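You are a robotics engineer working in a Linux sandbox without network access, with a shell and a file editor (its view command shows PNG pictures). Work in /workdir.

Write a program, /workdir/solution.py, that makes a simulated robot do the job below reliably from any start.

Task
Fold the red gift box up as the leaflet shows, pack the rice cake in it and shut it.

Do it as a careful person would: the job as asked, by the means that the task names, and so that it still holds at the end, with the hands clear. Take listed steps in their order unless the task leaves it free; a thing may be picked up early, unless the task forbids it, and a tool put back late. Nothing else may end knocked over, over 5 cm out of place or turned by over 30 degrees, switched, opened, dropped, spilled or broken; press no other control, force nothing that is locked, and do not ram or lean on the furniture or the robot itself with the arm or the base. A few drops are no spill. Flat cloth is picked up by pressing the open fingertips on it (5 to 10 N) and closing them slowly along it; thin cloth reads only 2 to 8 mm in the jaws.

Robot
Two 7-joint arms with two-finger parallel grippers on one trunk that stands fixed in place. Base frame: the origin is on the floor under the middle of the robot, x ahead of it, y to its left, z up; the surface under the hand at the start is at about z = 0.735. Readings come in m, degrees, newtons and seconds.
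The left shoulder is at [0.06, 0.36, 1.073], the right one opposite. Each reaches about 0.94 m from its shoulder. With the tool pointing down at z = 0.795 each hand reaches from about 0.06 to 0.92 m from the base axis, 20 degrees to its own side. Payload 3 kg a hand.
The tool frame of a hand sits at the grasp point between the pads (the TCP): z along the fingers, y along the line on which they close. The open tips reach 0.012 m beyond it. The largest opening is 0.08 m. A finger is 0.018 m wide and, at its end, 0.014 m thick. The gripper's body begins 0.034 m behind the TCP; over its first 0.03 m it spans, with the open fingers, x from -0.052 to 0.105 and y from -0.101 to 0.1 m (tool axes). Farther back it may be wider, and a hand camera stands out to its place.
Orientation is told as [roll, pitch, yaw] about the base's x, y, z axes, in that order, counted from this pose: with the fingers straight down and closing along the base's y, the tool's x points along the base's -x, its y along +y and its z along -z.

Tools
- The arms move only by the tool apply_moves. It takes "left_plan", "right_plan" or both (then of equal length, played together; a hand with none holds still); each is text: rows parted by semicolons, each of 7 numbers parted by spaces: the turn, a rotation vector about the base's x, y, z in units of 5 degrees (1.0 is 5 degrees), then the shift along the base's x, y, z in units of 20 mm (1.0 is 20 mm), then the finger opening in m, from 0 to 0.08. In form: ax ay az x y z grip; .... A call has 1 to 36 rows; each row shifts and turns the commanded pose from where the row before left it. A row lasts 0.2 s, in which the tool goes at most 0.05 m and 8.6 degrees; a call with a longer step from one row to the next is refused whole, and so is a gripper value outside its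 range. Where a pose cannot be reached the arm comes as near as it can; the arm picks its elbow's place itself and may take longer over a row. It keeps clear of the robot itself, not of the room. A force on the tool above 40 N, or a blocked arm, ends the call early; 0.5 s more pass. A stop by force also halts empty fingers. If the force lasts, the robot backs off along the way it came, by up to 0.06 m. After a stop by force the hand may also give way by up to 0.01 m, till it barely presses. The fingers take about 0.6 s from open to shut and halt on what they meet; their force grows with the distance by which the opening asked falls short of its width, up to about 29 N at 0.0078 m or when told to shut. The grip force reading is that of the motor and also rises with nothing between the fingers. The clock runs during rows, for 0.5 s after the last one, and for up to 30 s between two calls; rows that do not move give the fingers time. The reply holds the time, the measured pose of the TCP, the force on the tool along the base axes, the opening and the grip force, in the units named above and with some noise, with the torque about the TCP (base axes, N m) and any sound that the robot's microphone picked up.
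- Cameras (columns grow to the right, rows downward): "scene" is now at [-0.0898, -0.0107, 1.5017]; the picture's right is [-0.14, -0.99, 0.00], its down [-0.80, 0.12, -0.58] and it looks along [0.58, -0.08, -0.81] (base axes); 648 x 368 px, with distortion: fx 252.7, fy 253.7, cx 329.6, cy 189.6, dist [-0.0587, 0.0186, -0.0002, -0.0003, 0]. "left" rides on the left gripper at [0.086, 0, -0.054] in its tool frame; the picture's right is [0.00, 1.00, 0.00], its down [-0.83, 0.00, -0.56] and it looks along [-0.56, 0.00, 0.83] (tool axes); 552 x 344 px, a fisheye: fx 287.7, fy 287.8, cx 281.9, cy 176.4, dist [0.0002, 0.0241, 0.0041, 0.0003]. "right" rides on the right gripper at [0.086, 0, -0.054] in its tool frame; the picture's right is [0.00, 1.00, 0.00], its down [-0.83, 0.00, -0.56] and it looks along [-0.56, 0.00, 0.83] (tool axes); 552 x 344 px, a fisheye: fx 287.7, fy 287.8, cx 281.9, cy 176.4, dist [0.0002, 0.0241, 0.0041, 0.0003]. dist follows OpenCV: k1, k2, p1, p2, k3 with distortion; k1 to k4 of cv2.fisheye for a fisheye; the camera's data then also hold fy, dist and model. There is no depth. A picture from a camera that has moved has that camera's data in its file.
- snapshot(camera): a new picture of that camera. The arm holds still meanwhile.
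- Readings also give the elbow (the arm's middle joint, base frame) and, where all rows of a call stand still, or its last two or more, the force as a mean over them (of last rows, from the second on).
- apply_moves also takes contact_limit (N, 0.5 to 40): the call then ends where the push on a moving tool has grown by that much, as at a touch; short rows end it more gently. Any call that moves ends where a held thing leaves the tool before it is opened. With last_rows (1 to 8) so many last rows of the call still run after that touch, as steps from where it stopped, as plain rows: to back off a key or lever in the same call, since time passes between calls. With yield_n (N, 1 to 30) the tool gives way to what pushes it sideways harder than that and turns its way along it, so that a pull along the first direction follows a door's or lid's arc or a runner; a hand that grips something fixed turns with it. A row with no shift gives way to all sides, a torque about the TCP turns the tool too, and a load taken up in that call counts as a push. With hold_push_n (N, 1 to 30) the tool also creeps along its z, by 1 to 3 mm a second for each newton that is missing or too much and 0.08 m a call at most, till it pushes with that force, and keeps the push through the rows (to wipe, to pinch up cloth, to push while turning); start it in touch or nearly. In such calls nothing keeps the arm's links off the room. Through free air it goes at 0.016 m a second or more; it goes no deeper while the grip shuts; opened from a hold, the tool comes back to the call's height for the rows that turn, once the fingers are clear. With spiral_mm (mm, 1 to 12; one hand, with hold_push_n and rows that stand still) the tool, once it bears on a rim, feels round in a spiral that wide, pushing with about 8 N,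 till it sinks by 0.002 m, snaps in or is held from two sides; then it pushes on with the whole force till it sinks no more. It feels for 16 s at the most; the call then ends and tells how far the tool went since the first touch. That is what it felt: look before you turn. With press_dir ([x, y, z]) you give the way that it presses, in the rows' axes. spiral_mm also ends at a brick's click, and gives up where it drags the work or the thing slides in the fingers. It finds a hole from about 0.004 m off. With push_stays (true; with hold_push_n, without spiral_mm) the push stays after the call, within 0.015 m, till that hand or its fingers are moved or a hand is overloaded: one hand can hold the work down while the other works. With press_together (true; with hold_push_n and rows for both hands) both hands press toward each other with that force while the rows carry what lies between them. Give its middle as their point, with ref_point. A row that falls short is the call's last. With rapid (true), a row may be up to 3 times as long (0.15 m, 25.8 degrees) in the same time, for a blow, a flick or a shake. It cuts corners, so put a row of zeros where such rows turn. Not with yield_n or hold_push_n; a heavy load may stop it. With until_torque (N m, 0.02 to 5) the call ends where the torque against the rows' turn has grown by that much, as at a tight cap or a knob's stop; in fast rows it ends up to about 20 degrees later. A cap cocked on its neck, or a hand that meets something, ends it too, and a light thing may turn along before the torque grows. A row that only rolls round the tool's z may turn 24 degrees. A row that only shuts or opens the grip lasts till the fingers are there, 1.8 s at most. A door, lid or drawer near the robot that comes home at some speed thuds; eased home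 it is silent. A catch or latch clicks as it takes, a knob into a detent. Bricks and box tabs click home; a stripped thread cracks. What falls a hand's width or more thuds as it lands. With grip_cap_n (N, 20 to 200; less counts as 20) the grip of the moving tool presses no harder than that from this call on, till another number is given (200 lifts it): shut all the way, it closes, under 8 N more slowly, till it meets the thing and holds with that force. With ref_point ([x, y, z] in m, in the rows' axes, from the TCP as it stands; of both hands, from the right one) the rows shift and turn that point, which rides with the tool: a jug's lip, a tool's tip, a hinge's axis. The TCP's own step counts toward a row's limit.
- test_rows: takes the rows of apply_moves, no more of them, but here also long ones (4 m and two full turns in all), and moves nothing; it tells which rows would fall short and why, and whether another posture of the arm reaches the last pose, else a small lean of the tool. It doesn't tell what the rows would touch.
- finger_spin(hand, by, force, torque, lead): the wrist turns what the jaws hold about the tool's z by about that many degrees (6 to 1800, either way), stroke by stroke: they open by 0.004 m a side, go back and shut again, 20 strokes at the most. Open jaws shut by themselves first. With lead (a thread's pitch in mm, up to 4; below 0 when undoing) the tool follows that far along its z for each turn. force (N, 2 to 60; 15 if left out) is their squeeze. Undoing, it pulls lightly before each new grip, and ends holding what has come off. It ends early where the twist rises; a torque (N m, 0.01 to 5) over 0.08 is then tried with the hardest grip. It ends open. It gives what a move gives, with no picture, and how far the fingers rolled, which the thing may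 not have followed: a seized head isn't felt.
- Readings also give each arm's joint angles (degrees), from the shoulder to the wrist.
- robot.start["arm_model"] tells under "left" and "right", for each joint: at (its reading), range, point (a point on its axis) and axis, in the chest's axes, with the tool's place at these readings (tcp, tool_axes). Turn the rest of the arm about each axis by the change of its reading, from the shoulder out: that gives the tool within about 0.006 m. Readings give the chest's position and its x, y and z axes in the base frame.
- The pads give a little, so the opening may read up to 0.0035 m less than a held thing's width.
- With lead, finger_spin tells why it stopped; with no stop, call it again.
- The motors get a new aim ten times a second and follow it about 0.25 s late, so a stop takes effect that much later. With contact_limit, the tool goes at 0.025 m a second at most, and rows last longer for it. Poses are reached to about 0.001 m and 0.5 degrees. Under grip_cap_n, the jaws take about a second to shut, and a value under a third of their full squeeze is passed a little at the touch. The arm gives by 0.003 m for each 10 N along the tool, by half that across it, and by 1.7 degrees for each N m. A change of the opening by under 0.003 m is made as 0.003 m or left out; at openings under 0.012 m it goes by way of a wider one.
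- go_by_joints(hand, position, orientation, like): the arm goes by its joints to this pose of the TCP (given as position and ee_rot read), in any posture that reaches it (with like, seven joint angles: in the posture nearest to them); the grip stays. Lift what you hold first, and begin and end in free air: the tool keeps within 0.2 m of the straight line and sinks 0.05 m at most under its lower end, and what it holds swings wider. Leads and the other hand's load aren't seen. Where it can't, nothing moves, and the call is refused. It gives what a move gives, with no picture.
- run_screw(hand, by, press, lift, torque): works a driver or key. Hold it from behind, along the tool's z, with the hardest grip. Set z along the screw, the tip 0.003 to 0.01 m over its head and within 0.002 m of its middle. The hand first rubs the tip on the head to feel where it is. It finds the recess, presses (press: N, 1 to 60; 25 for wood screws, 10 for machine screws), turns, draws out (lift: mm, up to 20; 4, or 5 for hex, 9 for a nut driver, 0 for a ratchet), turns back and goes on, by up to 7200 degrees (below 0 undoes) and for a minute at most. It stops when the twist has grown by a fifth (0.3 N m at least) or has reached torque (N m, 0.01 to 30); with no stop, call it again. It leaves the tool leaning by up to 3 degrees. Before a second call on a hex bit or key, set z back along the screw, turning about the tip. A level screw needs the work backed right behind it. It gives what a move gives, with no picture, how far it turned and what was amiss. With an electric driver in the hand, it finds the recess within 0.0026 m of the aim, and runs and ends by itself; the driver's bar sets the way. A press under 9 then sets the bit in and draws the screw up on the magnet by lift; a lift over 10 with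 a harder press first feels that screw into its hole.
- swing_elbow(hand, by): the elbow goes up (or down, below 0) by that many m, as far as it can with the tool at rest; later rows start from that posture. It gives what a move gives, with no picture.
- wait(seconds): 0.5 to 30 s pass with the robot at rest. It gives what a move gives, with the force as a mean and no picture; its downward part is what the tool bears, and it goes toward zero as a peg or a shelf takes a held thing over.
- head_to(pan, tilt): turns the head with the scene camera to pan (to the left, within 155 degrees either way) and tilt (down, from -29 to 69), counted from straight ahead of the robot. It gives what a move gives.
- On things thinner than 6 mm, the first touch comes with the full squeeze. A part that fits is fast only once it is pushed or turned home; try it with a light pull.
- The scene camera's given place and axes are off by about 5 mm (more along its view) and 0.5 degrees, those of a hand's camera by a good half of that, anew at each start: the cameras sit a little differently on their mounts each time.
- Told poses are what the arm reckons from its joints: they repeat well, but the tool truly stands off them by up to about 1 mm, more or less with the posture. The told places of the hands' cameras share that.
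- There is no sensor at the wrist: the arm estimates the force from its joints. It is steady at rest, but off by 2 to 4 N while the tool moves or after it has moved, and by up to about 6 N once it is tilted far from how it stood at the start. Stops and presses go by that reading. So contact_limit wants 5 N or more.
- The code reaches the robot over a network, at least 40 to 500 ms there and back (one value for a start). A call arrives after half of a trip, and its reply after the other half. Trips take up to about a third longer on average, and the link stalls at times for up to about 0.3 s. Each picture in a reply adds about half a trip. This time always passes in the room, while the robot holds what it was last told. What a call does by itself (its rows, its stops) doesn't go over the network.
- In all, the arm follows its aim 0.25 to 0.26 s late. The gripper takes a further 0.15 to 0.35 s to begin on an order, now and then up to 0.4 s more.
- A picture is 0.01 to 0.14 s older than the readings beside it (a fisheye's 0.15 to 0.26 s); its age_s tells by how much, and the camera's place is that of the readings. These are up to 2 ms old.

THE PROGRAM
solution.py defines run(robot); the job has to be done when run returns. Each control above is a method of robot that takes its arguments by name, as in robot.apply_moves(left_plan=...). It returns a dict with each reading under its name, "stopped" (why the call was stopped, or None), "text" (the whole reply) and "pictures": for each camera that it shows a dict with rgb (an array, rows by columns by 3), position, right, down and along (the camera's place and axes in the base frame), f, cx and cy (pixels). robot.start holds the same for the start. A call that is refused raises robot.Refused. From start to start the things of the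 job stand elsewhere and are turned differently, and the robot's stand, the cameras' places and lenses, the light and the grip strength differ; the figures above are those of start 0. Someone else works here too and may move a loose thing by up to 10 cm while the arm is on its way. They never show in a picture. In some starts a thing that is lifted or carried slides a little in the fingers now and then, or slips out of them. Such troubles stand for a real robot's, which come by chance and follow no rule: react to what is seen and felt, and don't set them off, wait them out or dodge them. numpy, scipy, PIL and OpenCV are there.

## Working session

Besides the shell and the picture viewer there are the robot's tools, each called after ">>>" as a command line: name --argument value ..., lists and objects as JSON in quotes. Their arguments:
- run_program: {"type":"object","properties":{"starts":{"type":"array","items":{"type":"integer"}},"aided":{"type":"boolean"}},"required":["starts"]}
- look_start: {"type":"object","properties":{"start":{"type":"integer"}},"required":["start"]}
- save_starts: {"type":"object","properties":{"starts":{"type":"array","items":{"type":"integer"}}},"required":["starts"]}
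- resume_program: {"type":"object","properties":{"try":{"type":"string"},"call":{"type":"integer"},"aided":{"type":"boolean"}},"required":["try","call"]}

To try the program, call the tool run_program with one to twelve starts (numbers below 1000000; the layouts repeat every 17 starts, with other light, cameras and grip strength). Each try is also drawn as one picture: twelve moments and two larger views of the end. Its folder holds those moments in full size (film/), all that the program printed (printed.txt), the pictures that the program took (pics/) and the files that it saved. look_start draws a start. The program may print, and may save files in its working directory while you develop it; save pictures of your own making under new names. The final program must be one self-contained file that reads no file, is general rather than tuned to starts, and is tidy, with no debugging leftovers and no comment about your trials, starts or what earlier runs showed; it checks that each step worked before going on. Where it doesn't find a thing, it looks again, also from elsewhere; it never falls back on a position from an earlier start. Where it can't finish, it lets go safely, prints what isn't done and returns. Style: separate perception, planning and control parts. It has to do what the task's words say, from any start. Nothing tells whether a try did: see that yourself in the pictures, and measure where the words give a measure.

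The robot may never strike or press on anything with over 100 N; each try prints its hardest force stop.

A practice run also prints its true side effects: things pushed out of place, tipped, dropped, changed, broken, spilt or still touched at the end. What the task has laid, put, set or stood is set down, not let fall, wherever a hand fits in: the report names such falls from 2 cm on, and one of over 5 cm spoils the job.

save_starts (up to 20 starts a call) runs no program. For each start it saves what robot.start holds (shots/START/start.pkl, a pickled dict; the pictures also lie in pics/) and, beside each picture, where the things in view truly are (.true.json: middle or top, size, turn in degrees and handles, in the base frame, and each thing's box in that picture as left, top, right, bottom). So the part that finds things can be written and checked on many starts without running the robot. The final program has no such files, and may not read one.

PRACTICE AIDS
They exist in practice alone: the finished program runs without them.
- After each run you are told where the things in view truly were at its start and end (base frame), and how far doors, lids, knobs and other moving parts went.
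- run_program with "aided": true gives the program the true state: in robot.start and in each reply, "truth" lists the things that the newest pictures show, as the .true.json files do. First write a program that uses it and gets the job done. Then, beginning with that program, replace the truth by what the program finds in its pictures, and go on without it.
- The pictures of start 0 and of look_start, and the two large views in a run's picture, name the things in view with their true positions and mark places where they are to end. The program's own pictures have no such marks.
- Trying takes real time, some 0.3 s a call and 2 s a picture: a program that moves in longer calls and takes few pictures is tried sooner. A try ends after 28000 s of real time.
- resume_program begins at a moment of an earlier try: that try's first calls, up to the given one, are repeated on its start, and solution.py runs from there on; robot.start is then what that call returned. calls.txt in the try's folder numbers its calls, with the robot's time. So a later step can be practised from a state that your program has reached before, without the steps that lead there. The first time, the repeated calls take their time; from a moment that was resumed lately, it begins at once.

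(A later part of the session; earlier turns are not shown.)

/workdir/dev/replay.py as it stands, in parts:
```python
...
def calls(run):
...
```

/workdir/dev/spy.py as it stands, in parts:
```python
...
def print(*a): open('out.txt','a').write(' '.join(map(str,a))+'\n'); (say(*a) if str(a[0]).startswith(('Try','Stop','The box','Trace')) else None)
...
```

```bash
cd /workdir; python3 dev/x2.py '053*' | cut -c1-190; python3 - <<'E'
import json,glob,numpy as np
for run in sorted(glob.glob('runs/053*')+glob.glob('runs/046*')):
    L=[json.loads(l) for l in open(run+'/log.jsonl')]
    g=max([r.get('left_grip_force',0) for r in L]); 
    T=[float(l.split()[1]) for l in open(run+'/calls.txt') if l[0].isdigit()]; C=[l.split()[3] for l in open(run+'/calls.txt') if l[0].isdigit()]
    d=[T[i]-T[i-1] for i in range(1,len(T)) if C[i]=='snapshot' and C[i-1]=='snapshot']
    print(run[-3:],'gmax %.0f trip %.2f'%(g,np.median(d)),end=' | ')
E
```

```text
053_start204
   27 t28.2-32.2 from 72.0 34.2x4 34.2mx2 ->36.1/7.1 F [0.7, 1.5, -1.9] dz5 cz785 t0  
   173 t319.9-323.3 from 72.0 34.2x4 34.2mx2 ->36.3/6.7 F [2.7, 0.4, -3.0] dz4 cz775 t0  
   174 t323.3-330.3 from 36.3 34.2mx27 ->36.4/6.6 F [0.7, 1.9, -2.4] dz4 cz870 t14  
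053_start206
   150 t275.6-278.8 from 72.0 34.2x4 34.2mx2 ->36.0/6.2 F [2.0, 1.3, -3.6] dz7 cz784 t0  
   151 t278.8-283.4 from 36.0 34.2mx20 ->36.1/5.9 F [0.1, 1.7, -4.0] dz5 cz869 t14  
053_start207
053_start209
   149 t253.9-256.6 from 72.2 34.2x4 34.2mx2 ->35.9/8.7 F [0.5, -0.7, -3.7] dz3 cz785 t0  
   150 t256.6-262.7 from 35.9 34.2mx27 ->35.9/8.6 F [0.2, 0.2, -2.3] dz3 cz870 t14  
053_start210
   146 t251.2-253.8 from 72.0 34.2x4 34.2mx2 ->36.0/7.9 F [0.4, 1.1, -4.9] dz6 cz785 t0  
   147 t253.8-258.1 from 36.0 34.2mx18 ->36.0/7.7 F [2.3, 1.6, -3.3] dz6 cz868 t13  
053_start211
   28 t32.2-36.6 from 72.1 34.2x4 34.2mx2 ->36.7/7.3 F [-0.4, -0.5, -3.8] dz6 cz785 t0  
   172 t344.9-348.9 from 72.1 34.2x4 34.2mx2 ->36.7/6.5 F [-0.2, -0.5, -2.4] dz9 cz775 t0  
   173 t348.9-354.2 from 36.7 34.2mx21 ->36.7/7.0 F [0.3, -0.6, -1.5] dz9 cz865 t13  
053_start213
   147 t270.8-274.0 from 72.0 34.2x4 34.2mx2 ->36.0/7.4 F [0.4, -0.8, -4.8] dz4 cz785 t0  
   148 t274.0-278.6 from 36.0 34.2mx19 ->36.0/7.6 F [-1.4, -0.3, -2.8] dz4 cz869 t14  
053_start214
   28 t40.0-43.9 from 72.1 34.2x4 34.2mx2 ->34.3/0.0 F [-1.0, -0.8, 1.4] dz5 cz765 t0  stopped in row 4 (left hand): the held thing left the tool; 
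   29 t43.9-45.7 from 34.3 34.2mx5 ->33.9/0.7 F [-0.4, 0.3, -1.4] dz24 cz765 t0  
   44 t60.8-64.1 from 72.1 34.2x4 34.2mx2 ->28.7/16.0 F [-1.7, 0.9, 0.7] dz3 cz765 t0  stopped in row 3 (left hand): the held thing left the tool; 
   45 t64.1-66.7 from 28.7 34.2mx3 34.2x1 34.2mx2 ->34.7/0.4 F [-1.1, 2.8, 1.1] dz24 cz764 t0  
   46 t66.7-69.2 from 34.7 34.2mx9 60.0x1 60.0mx5 ->34.3/0.2 F [-1.0, 1.5, 0.4] dz26 cz765 t0  stopped in row 9 (left hand): the force on the tool passed i
   61 t83.2-86.6 from 72.4 34.2x4 34.2mx2 ->33.6/2.0 F [-0.7, 0.5, 0.1] dz2 cz765 t0  stopped in row 2 (left hand): the held thing left the tool; 
   62 t86.6-88.8 from 33.6 34.2mx3 34.2x2 34.2mx2 ->33.6/2.5 F [-0.2, 0.5, -2.6] dz7 cz780 t16  
053_start215
   149 t272.7-275.9 from 72.1 34.2x4 34.2mx2 ->36.2/6.7 F [-0.9, 0.6, -0.9] dz5 cz784 t0  
   150 t275.9-280.2 from 36.2 34.2mx18 ->36.2/7.2 F [-1.3, 0.0, -1.0] dz5 cz869 t14  
053_start217
   151 t262.7-264.5 from 72.0 34.2x4 34.2mx2 ->33.4/10.5 F [-1.3, -1.1, -1.2] dz5 cz765 t0  stopped in row 2 (left hand): the held thing left the tool; 
   152 t264.5-266.5 from 33.4 34.2mx3 34.2x2 34.2mx2 ->33.4/9.9 F [-1.0, -0.9, -2.6] dz6 cz784 t0  
   153 t266.5-270.3 from 33.4 34.2mx16 ->33.4/9.9 F [-1.6, 0.2, -2.5] dz6 cz867 t14  
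053_start218
   147 t271.1-274.1 from 71.9 34.2x4 34.2mx2 ->36.0/9.1 F [0.4, 0.4, -2.3] dz5 cz784 t0  
   148 t274.1-279.4 from 36.0 34.2mx23 ->36.0/9.5 F [-0.7, 1.2, -3.1] dz4 cz870 t14  
053_start219
   158 t323.9-328.0 from 72.1 34.2x4 34.2mx2 ->29.2/15.0 F [0.2, 0.8, -2.9] dz6 cz783 t2  stopped in row 6 (left hand): the held thing left the tool; 
   159 t328.0-329.4 from 29.2 34.2mx3 ->34.7/0.1 F [0.6, 2.4, 1.7] dz27 cz764 t0  
   174 t343.9-347.3 from 71.6 34.2x4 34.2mx2 ->29.2/15.0 F [0.2, 0.9, 1.3] dz4 cz765 t1  stopped in row 2 (left hand): the held thing left the tool; 
   175 t347.3-349.6 from 29.2 34.2mx3 34.2x2 34.2mx2 ->34.5/1.7 F [0.0, 1.1, -2.0] dz12 cz777 t13  
   190 t364.1-367.3 from 72.1 34.2x4 34.2mx2 ->29.1/14.9 F [-1.1, 0.9, -0.7] dz4 cz765 t1  stopped in row 3 (left hand): the held thing left the tool; 
   191 t367.3-369.3 from 29.1 34.2mx3 34.2x1 34.2mx2 ->34.5/1.5 F [-1.3, 0.7, -1.7] dz12 cz777 t13  
102 gmax 45 trip 0.40 | 103 gmax 43 trip 0.10 | 105 gmax 41 trip 0.60 | 106 gmax 21 trip 0.10 | 107 gmax 35 trip 0.20 | 109 gmax 29 trip 0.20 | 110 gmax 26 trip 0.60 | 112 gmax 22 trip 0.20 | 114 gmax 26 trip 0.20 | 116 gmax 30 trip 0.70 | 117 gmax 28 trip 0.40 | 118 gmax 35 trip 0.30 | 204 gmax 22 trip 0.30 | 206 gmax 23 trip 0.20 | 207 gmax 0 trip 0.40 | 209 gmax 35 trip 0.10 | 210 gmax 25 trip 0.10 | 211 gmax 26 trip 0.50 | 213 gmax 41 trip 0.20 | 214 gmax 16 trip 0.50 | 215 gmax 30 trip 0.20 | 217 gmax 42 trip 0.10 | 218 gmax 30 trip 0.20 | 219 gmax 34 trip 0.50 | 
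```

```bash
cd /workdir; ls; ls runs | tail -5; wc -l src/*.py
```

```text
dev
pics
runs
shots
solution.py
src
start0
053_start214
053_start215
053_start217
053_start218
053_start219
  370 src/a_control.py
  491 src/b_perception.py
  596 src/c_plan.py
  513 src/d_job.py
 1970 total
```

```bash
cd /workdir; cat src/a_control.py
```

```text
"""Fold the gift box as its leaflet shows, pack the rice cake and shut the lid.

Lengths are in mm and angles in degrees unless they go to the robot. Work is planned in the box
frame: origin on the board under the middle of the box floor, u toward the lid, v to the left, z up.
"""
import contextlib
import re
from collections import namedtuple

import cv2
import numpy as np
from scipy import ndimage
from scipy.spatial.transform import Rotation

HANDS = ("left", "right")
FINGERS_DOWN = np.diag([-1.0, 1.0, -1.0])
TIP = 12.2  # how far the fingertips reach beyond the TCP

Pose = namedtuple("Pose", "point axes gap")


class Trouble(Exception):
    """A step did not go as planned."""


def turn(axis, angle):
    return Rotation.from_euler(axis, angle, degrees=True).as_matrix()


def cos_sin(angle):
    return np.cos(np.radians(angle)), np.sin(np.radians(angle))


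def steps(start, end, size=12):
    return np.linspace(start, end, int(np.ceil(abs(end - start) / size)) + 1)


def angle_between(axes, other):
    return np.degrees(np.arccos(np.clip((np.trace(axes @ other.T) - 1) / 2, -1, 1)))


class Frame:
    """A level frame on the board. Mirrored, it swaps left and right, hands included."""

    def __init__(self, origin, yaw, side=1):
        self.origin, self.yaw, self.side = np.array(origin, float), yaw, side
        self.flip = np.diag([1.0, side, 1.0])
        self.axes = turn("z", yaw) @ self.flip

    def mirrored(self, side=-1):
        return Frame(self.origin, self.yaw, self.side * side)

    def moved(self, u=0.0, v=0.0, z=0.0, yaw=0.0):
        return Frame(self.to_base((u, v, z)), self.yaw + self.side * yaw, self.side)

    def to_base(self, points):
        return np.asarray(points, float) @ self.axes.T + self.origin

    def from_base(self, points):
        return (np.asarray(points, float) - self.origin) @ self.axes

    def hand(self, name):
        return name if self.side > 0 else HANDS[name == "left"]

    def pose_to_base(self, pose):
        return Pose(self.to_base(pose.point), self.axes @ pose.axes @ self.flip, pose.gap)

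    def pose_from_base(self, pose):
        return Pose(self.from_base(pose.point), self.axes.T @ pose.axes @ self.flip, pose.gap)


# ---------------------------------------------------------------------------------------------
# Control
# ---------------------------------------------------------------------------------------------

FAST, BRISK, FOLD, SLOW = 45, 22, 10, 4  # mm a row
ROW_TURN, CALL_ROWS = 8.3, 36

Beat = namedtuple("Beat", "step rows ways free")


def beat(step=FAST, rows=1, **ways):
    """One stretch that both hands play together; each way is a pose or a list of poses."""
    return Beat(step, rows, {hand: [way] if isinstance(way, Pose) else list(way) for hand, way in ways.items()}, False)


def fly(**ways):
    """A first beat through free air, on which an arm may take up another posture."""
    return beat(**ways)._replace(free=True)


def tilt_and_twist(axes):
    rotation = Rotation.from_matrix(axes @ FINGERS_DOWN)
    _, _, z, w = rotation.as_quat()
    twist = (2 * np.arctan2(z, w) + np.pi) % (2 * np.pi) - np.pi
    return np.append((rotation * Rotation.from_euler("z", -twist)).as_rotvec()[:2], twist)


def blend(start, end, share):
    """A pose between two others; the hand never twists the far way round, where the wrist's range ends."""
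    x, y, twist = (1 - share) * tilt_and_twist(start.axes) + share * tilt_and_twist(end.axes)
    axes = (Rotation.from_rotvec([x, y, 0]) * Rotation.from_euler("z", twist)).as_matrix() @ FINGERS_DOWN
    return Pose(start.point + share * (end.point - start.point), axes, end.gap)


def refined(way):
    return [way[0]] + [blend(a, b, share) for a, b in zip(way, way[1:])
                       for share in np.linspace(0, 1, 2 + int(angle_between(a.axes, b.axes) / 20))[1:]]


def rows_along(way, step):
    """How many rows it takes to reach each pose of a way from its first."""
    legs = [max(np.linalg.norm(b.point - a.point) / step, angle_between(a.axes, b.axes) / ROW_TURN, 1e-6)
            for a, b in zip(way, way[1:])]
    return np.concatenate([[0], np.cumsum(legs)])


def sample(way, marks, count):
    poses = []
    for mark in np.linspace(0, marks[-1], count + 1)[1:]:
        leg = min(np.searchsorted(marks, mark - 1e-9), len(way) - 1)
        poses.append(blend(way[leg - 1], way[leg], (mark - marks[leg - 1]) / (marks[leg] - marks[leg - 1])))
    return poses


def row_text(start, end):
    swing = Rotation.from_matrix(end.axes @ start.axes.T).as_rotvec(degrees=True)
    numbers = [*swing / 5, *(end.point - start.point) / 20, end.gap / 1000]
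    return " ".join(f"{number:.5f}" for number in numbers)


class Arm:
    """Kinematics of one arm, for many postures at once."""

    def __init__(self, start, hand):
        model, chest = start["arm_model"][hand], np.array(start["chest position"])
        to_base = np.array(start["chest axes"]).T
        self.home, self.limits = np.radians(model["at"]), np.radians(model["range"]).T
        self.points = (np.array(model["point"]) @ to_base.T + chest) * 1000
        self.axes = np.array(model["axis"]) @ to_base.T
        self.axes /= np.linalg.norm(self.axes, axis=1, keepdims=True)
        self.tcp = (to_base @ model["tcp"] + chest) * 1000
        self.tool = to_base @ np.array(model["tool_axes"]).T
        self.outward = 1 if hand == "left" else -1

    def forward(self, joints):
        """The joints' points and axes, the TCP and the tool's axes."""
        swing, shift = np.eye(3) + np.zeros((len(joints), 3, 3)), np.zeros((len(joints), 3))
        points, axes = [], []
        for point, axis, angle in zip(self.points, self.axes, (joints - self.home).T):
            points.append(swing @ point + shift)
            axes.append(swing @ axis)
            swing = swing @ Rotation.from_rotvec(angle[:, None] * axis).as_matrix()
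            shift = points[-1] - swing @ point
        return np.stack(points, 1), np.stack(axes, 1), swing @ self.tcp + shift, swing @ self.tool

    def reach(self, pose, joints, rounds, plane=None):
        """Least-motion steps toward the pose, as the controller takes them; a plane's normal also places the elbow."""
        for _ in range(rounds):
            points, axes, tcp, tool = self.forward(joints)
            error = np.hstack([(pose.point - tcp) / 300,
                               Rotation.from_matrix(pose.axes @ tool.transpose(0, 2, 1)).as_rotvec()])
            rates = np.dstack([np.cross(axes, tcp[:, None] - points) / 300, axes])
            if plane is not None:
                lift = np.einsum("njk,nk->nj", np.cross(axes, points[:, 3:4] - points), plane) * (np.arange(7) < 3)
                error = np.column_stack([error, np.einsum("nk,nk->n", points[:, 0] - points[:, 3], plane) / 300])
                rates = np.dstack([rates, lift / 300])
            gram = rates.transpose(0, 2, 1) @ rates + 1e-4 * np.eye(error.shape[1])
            step = (rates @ np.linalg.solve(gram, error[..., None]))[..., 0]
            joints = joints + step / np.maximum(1, np.abs(step).max(1, keepdims=True) / 0.3)
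        return joints, np.linalg.norm(error, axis=1)

    def swivel_axes(self, wrist):
        """The outward and upward directions across the line from the shoulder to the wrist."""
        along = wrist - self.points[0]
        level = np.cross([0, 0, 1], along)
        up = np.cross(along, level)
        level, up = (axis / np.linalg.norm(axis, axis=-1, keepdims=True) for axis in (level, up))
        return self.outward * level, up

    def swivel(self, joints):
        """How far the elbow is swung outward from upright."""
        points = self.forward(joints)[0]
        out, up = (((points[:, 3] - points[:, 0]) * axis).sum(1) for axis in self.swivel_axes(points[:, 4]))
        return np.degrees(np.arctan2(out, up))

    def swung(self, pose, joints, swivel):
        """The postures with the tool still at the pose and the elbow swung to the given angles, which must be near."""
        out, up = self.swivel_axes(self.forward(joints)[0][:, 4])
        c, s = cos_sin(np.reshape(swivel, (-1, 1)))
        return self.reach(pose, joints, 4, c * out - s * up)[0]

    def swings(self, pose, joints):
        """For each posture, itself and those that the elbow swings to without meeting a limit or flipping the wrist."""
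        found = [joints]
        for step in (-10, 10):
            now = joints
            for _ in range(7):
                swivel = self.swivel(now) + step
                then = self.swung(pose, now, swivel)
                free = (self.room(then) > np.minimum(0.5, self.room(now))) & (np.abs(then - now).max(1) < 0.5)
                useful = np.abs(swivel - 55) < np.maximum(40, np.abs(swivel - step - 55))
                now = np.where((free & useful)[:, None], then, now)
                found.append(now)
        return np.stack(found, 1)

    def elbow_out(self, pose):
        """A posture for the pose from which the elbow can be swung without passing over the shoulder."""
        heading = -self.outward * np.degrees(np.arctan2(*(pose.point - self.points[0])[1::-1]))
        joints = self.reach(pose, np.radians([[heading - 60, 45, 80, 130, -45, 65, 0]]), 30)[0]
        for swivel in steps(self.swivel(joints)[0], 20):
            joints = self.swung(pose, joints, swivel)
        joints[:, 6] = (joints[:, 6] - self.limits[0, 6]) % (2 * np.pi) + self.limits[0, 6]
        return joints

    def stretch(self, pose):
        """How far the wrist is from the shoulder, as a share of what the arm reaches with ease."""
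        return np.linalg.norm(pose.point - 220 * pose.axes[:, 2] - self.points[0]) / 770

    def room(self, joints):
        """The least distance of a joint from its limit, or of the wrist from lying straight, in tens of degrees."""
        low, high = self.limits
        return np.degrees(np.minimum(np.minimum(joints - low, high - joints).min(1), joints[:, 5])) / 10

    def follow(self, joints, poses):
        """Where each posture ends after the poses, and its ease on the way: from 1 on, all joints have room."""
        ease = np.full(len(joints), np.inf)
        for pose in poses:
            before, (joints, error) = joints, self.reach(pose, joints, 3)
            stride = np.degrees(np.abs(joints - before)).max(1)
            ease = np.min([ease, self.room(joints), 3 - error / 0.004, 3.2 - stride / 10, self.swivel(joints) / 12], 0)
        return joints, ease


class Arms:
    """Plays planned beats on the robot and keeps track of where both hands were sent."""

    def __init__(self, robot):
        self.robot, self.reply = robot, robot.start
        self.arm = {hand: Arm(robot.start, hand) for hand in HANDS}
        self.aim = {hand: self.measured(hand) for hand in HANDS}
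        self.heard = ""

    def call(self, control, **arguments):
        try:
            self.reply = {**self.reply, **getattr(self.robot, control)(**arguments)}
        except self.robot.Refused as refusal:
            raise Trouble(str(refusal)) from refusal
        self.heard += self.reply["text"].partition("heard:")[2]
        return self.reply

    def measured(self, hand):
        axes = Rotation.from_euler("xyz", self.reply[hand + "_ee_rot"], degrees=True).as_matrix() @ FINGERS_DOWN
        return Pose(np.array(self.reply[hand + "_position"]) * 1000, axes, float(np.clip(self.gap(hand), 0, 80)))

    def gap(self, hand):
        return self.reply[hand + "_finger_gap"] * 1000

    def grip(self, hand):
        return self.reply[hand + "_grip_force"]

    def pinches(self, hand):
        """Whether the jaws, told to shut, have card between them."""
        return self.aim[hand].gap == 0 and 1.5 < self.gap(hand) < 13

    def force(self, hand):
        return np.array(self.reply[hand + "_force"])

    def joints(self, hand):
        return np.radians([self.reply[hand + "_joint angles"]])

    def aimed(self, frame):
        return {hand: frame.pose_from_base(self.aim[frame.hand(hand)]) for hand in HANDS}

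    def settle(self, hand):
        """Takes the pose of an unloaded hand as its aim, since the controller's aim drifts at stops and releases."""
        if np.linalg.norm(self.force(hand)) < 7:
            self.aim[hand] = self.measured(hand)._replace(gap=self.aim[hand].gap)

    def tracks(self, frame, beats):
        """The pose of each hand after every row, beginning with the one it starts from."""
        tracks = {hand: [self.aim[hand]] for hand in HANDS}
        for step, least, ways, _ in beats:
            ways = {frame.hand(hand): refined([tracks[frame.hand(hand)][-1], *map(frame.pose_to_base, way)])
                    for hand, way in ways.items()}
            marks = {hand: rows_along(way, step) for hand, way in ways.items()}
            count = max([least] + [int(np.ceil(mark[-1] - 0.01)) for mark in marks.values()])
            for hand, track in tracks.items():
                track += sample(ways[hand], marks[hand], count) if hand in ways else [track[-1]] * count
        return tracks

    def play(self, frame, beats, later=(), **options):
        """Later beats are not played, but the elbows are placed to suit them too."""
        free = beats[0].free
        flight = len(self.tracks(frame, beats[:1])["left"]) if free and len(beats) + len(later) > 1 else 0
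        hands = {frame.hand(hand) for each in (*beats, *later) for hand in each.ways}
        tracks = self.tracks(frame, [*beats, *later])
        whole = all([self.place_elbow(hand, tracks[hand], 1 if free else 0.3, flight) for hand in sorted(hands)])
        for hand in map(frame.hand, beats[0].ways if free else ()):
            self.settle(hand)
        self.send(self.tracks(frame, beats if whole else beats[:1]), options)
        if not whole:
            tracks = self.tracks(frame, [*beats[1:], *later])
            for hand in sorted(hands):
                self.place_elbow(hand, tracks[hand], 1, 0)
            self.send(self.tracks(frame, beats[1:]), options)

    def place_elbow(self, hand, track, enough, flight):
        """Swings the elbow, with the tool at rest, to where the arm follows the track best.

        Tells whether that will do, or another swing is due after the first poses of the track, the flight.
        """
        arm, joints = self.arm[hand], self.joints(hand)
        if track[-1] is track[0] or arm.swivel(joints)[0] < 4 or arm.follow(joints, track[1:])[1][0] >= enough:
            return True
        postures = arm.swings(track[0], joints)[0]
        ease, whole = arm.follow(postures, track)[1], True
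        if flight and ease.max() < 1:
            landed, first = arm.follow(postures, track[:flight])
            second = arm.follow(arm.swings(track[flight - 1], landed).reshape(-1, 7), track[flight - 1:])[1]
            in_two = np.minimum(first, second.reshape(len(postures), -1).max(1))
            if in_two.max() > ease.max() + 0.2:
                ease, whole = in_two, False
        rise = arm.forward(postures)[0][:, 3, 2] - arm.forward(joints)[0][0, 3, 2]
        best = np.argmax(np.minimum(ease, 1.8) + 0.2 * (np.abs(rise) < 1) - arm.swivel(postures) / 400)
        if abs(rise[best]) >= 1:
            self.call("swing_elbow", hand=hand, by=float(rise[best]) / 1000)
            self.settle(hand)
        return whole

    def send(self, tracks, options):
        """Sends the tracks as rows.

        Card that gives way in the jaws is reported as a thing lost, and a hand that presses may be stopped by a jolt:
        the rows go on after the first kind of stop, and twice after the second.
        """
        jolts = 0
        while len(tracks["left"]) > 1:
            parts = {hand: track[:CALL_ROWS + 1] for hand, track in tracks.items()}
            moving = [hand for hand, part in parts.items() if part[-1] is not part[0]] or HANDS
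            plans = {hand + "_plan": ";".join(map(row_text, parts[hand], parts[hand][1:])) for hand in moving}
            self.call("apply_moves", **plans, **options)
            stop = self.reply["stopped"] or ""
            self.aim = {hand: part[-1] for hand, part in parts.items()}
            if not stop and "out of reach" not in self.reply["text"]:
                tracks = {hand: track[CALL_ROWS:] for hand, track in tracks.items()}
                continue
            rows = min([len(parts["left"]) - 1] + [int(row) for row in re.findall(r"row (\d+)", stop)])
            for hand in HANDS if stop else moving:
                self.aim[hand] = self.measured(hand)._replace(gap=parts[hand][rows].gap)
            jolts += "held thing left" not in stop
            if not stop or jolts > 2 or "contact_limit" in options:
                raise Trouble(stop or "a hand fell short")
            tracks = self.rest_of(tracks, rows, moving)

    def rest_of(self, tracks, rows, moving):
        """The tracks from where the hands were stopped, which may be a little before the end of so many rows."""
        def distance(row):
            return sum(np.linalg.norm(tracks[hand][row].point - self.aim[hand].point) for hand in moving).round()
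        reached = min(range(rows, 0, -1), key=distance)
        return {hand: [self.aim[hand], *(blend(self.aim[hand], track[reached], share) for share in (1 / 3, 2 / 3)),
                       *track[reached:]] for hand, track in tracks.items()}

    def spread_elbows(self):
        """Brings both elbows outward, where the arms keep clear of each other; the hands end where they are."""
        for hand, pose in self.aim.items():
            angles = Rotation.from_matrix(pose.axes @ FINGERS_DOWN).as_euler("xyz", degrees=True)
            with contextlib.suppress(Trouble):
                self.call("go_by_joints", hand=hand, position=list(pose.point / 1000), orientation=list(angles),
                          like=list(np.degrees(self.arm[hand].elbow_out(pose)[0])))
```

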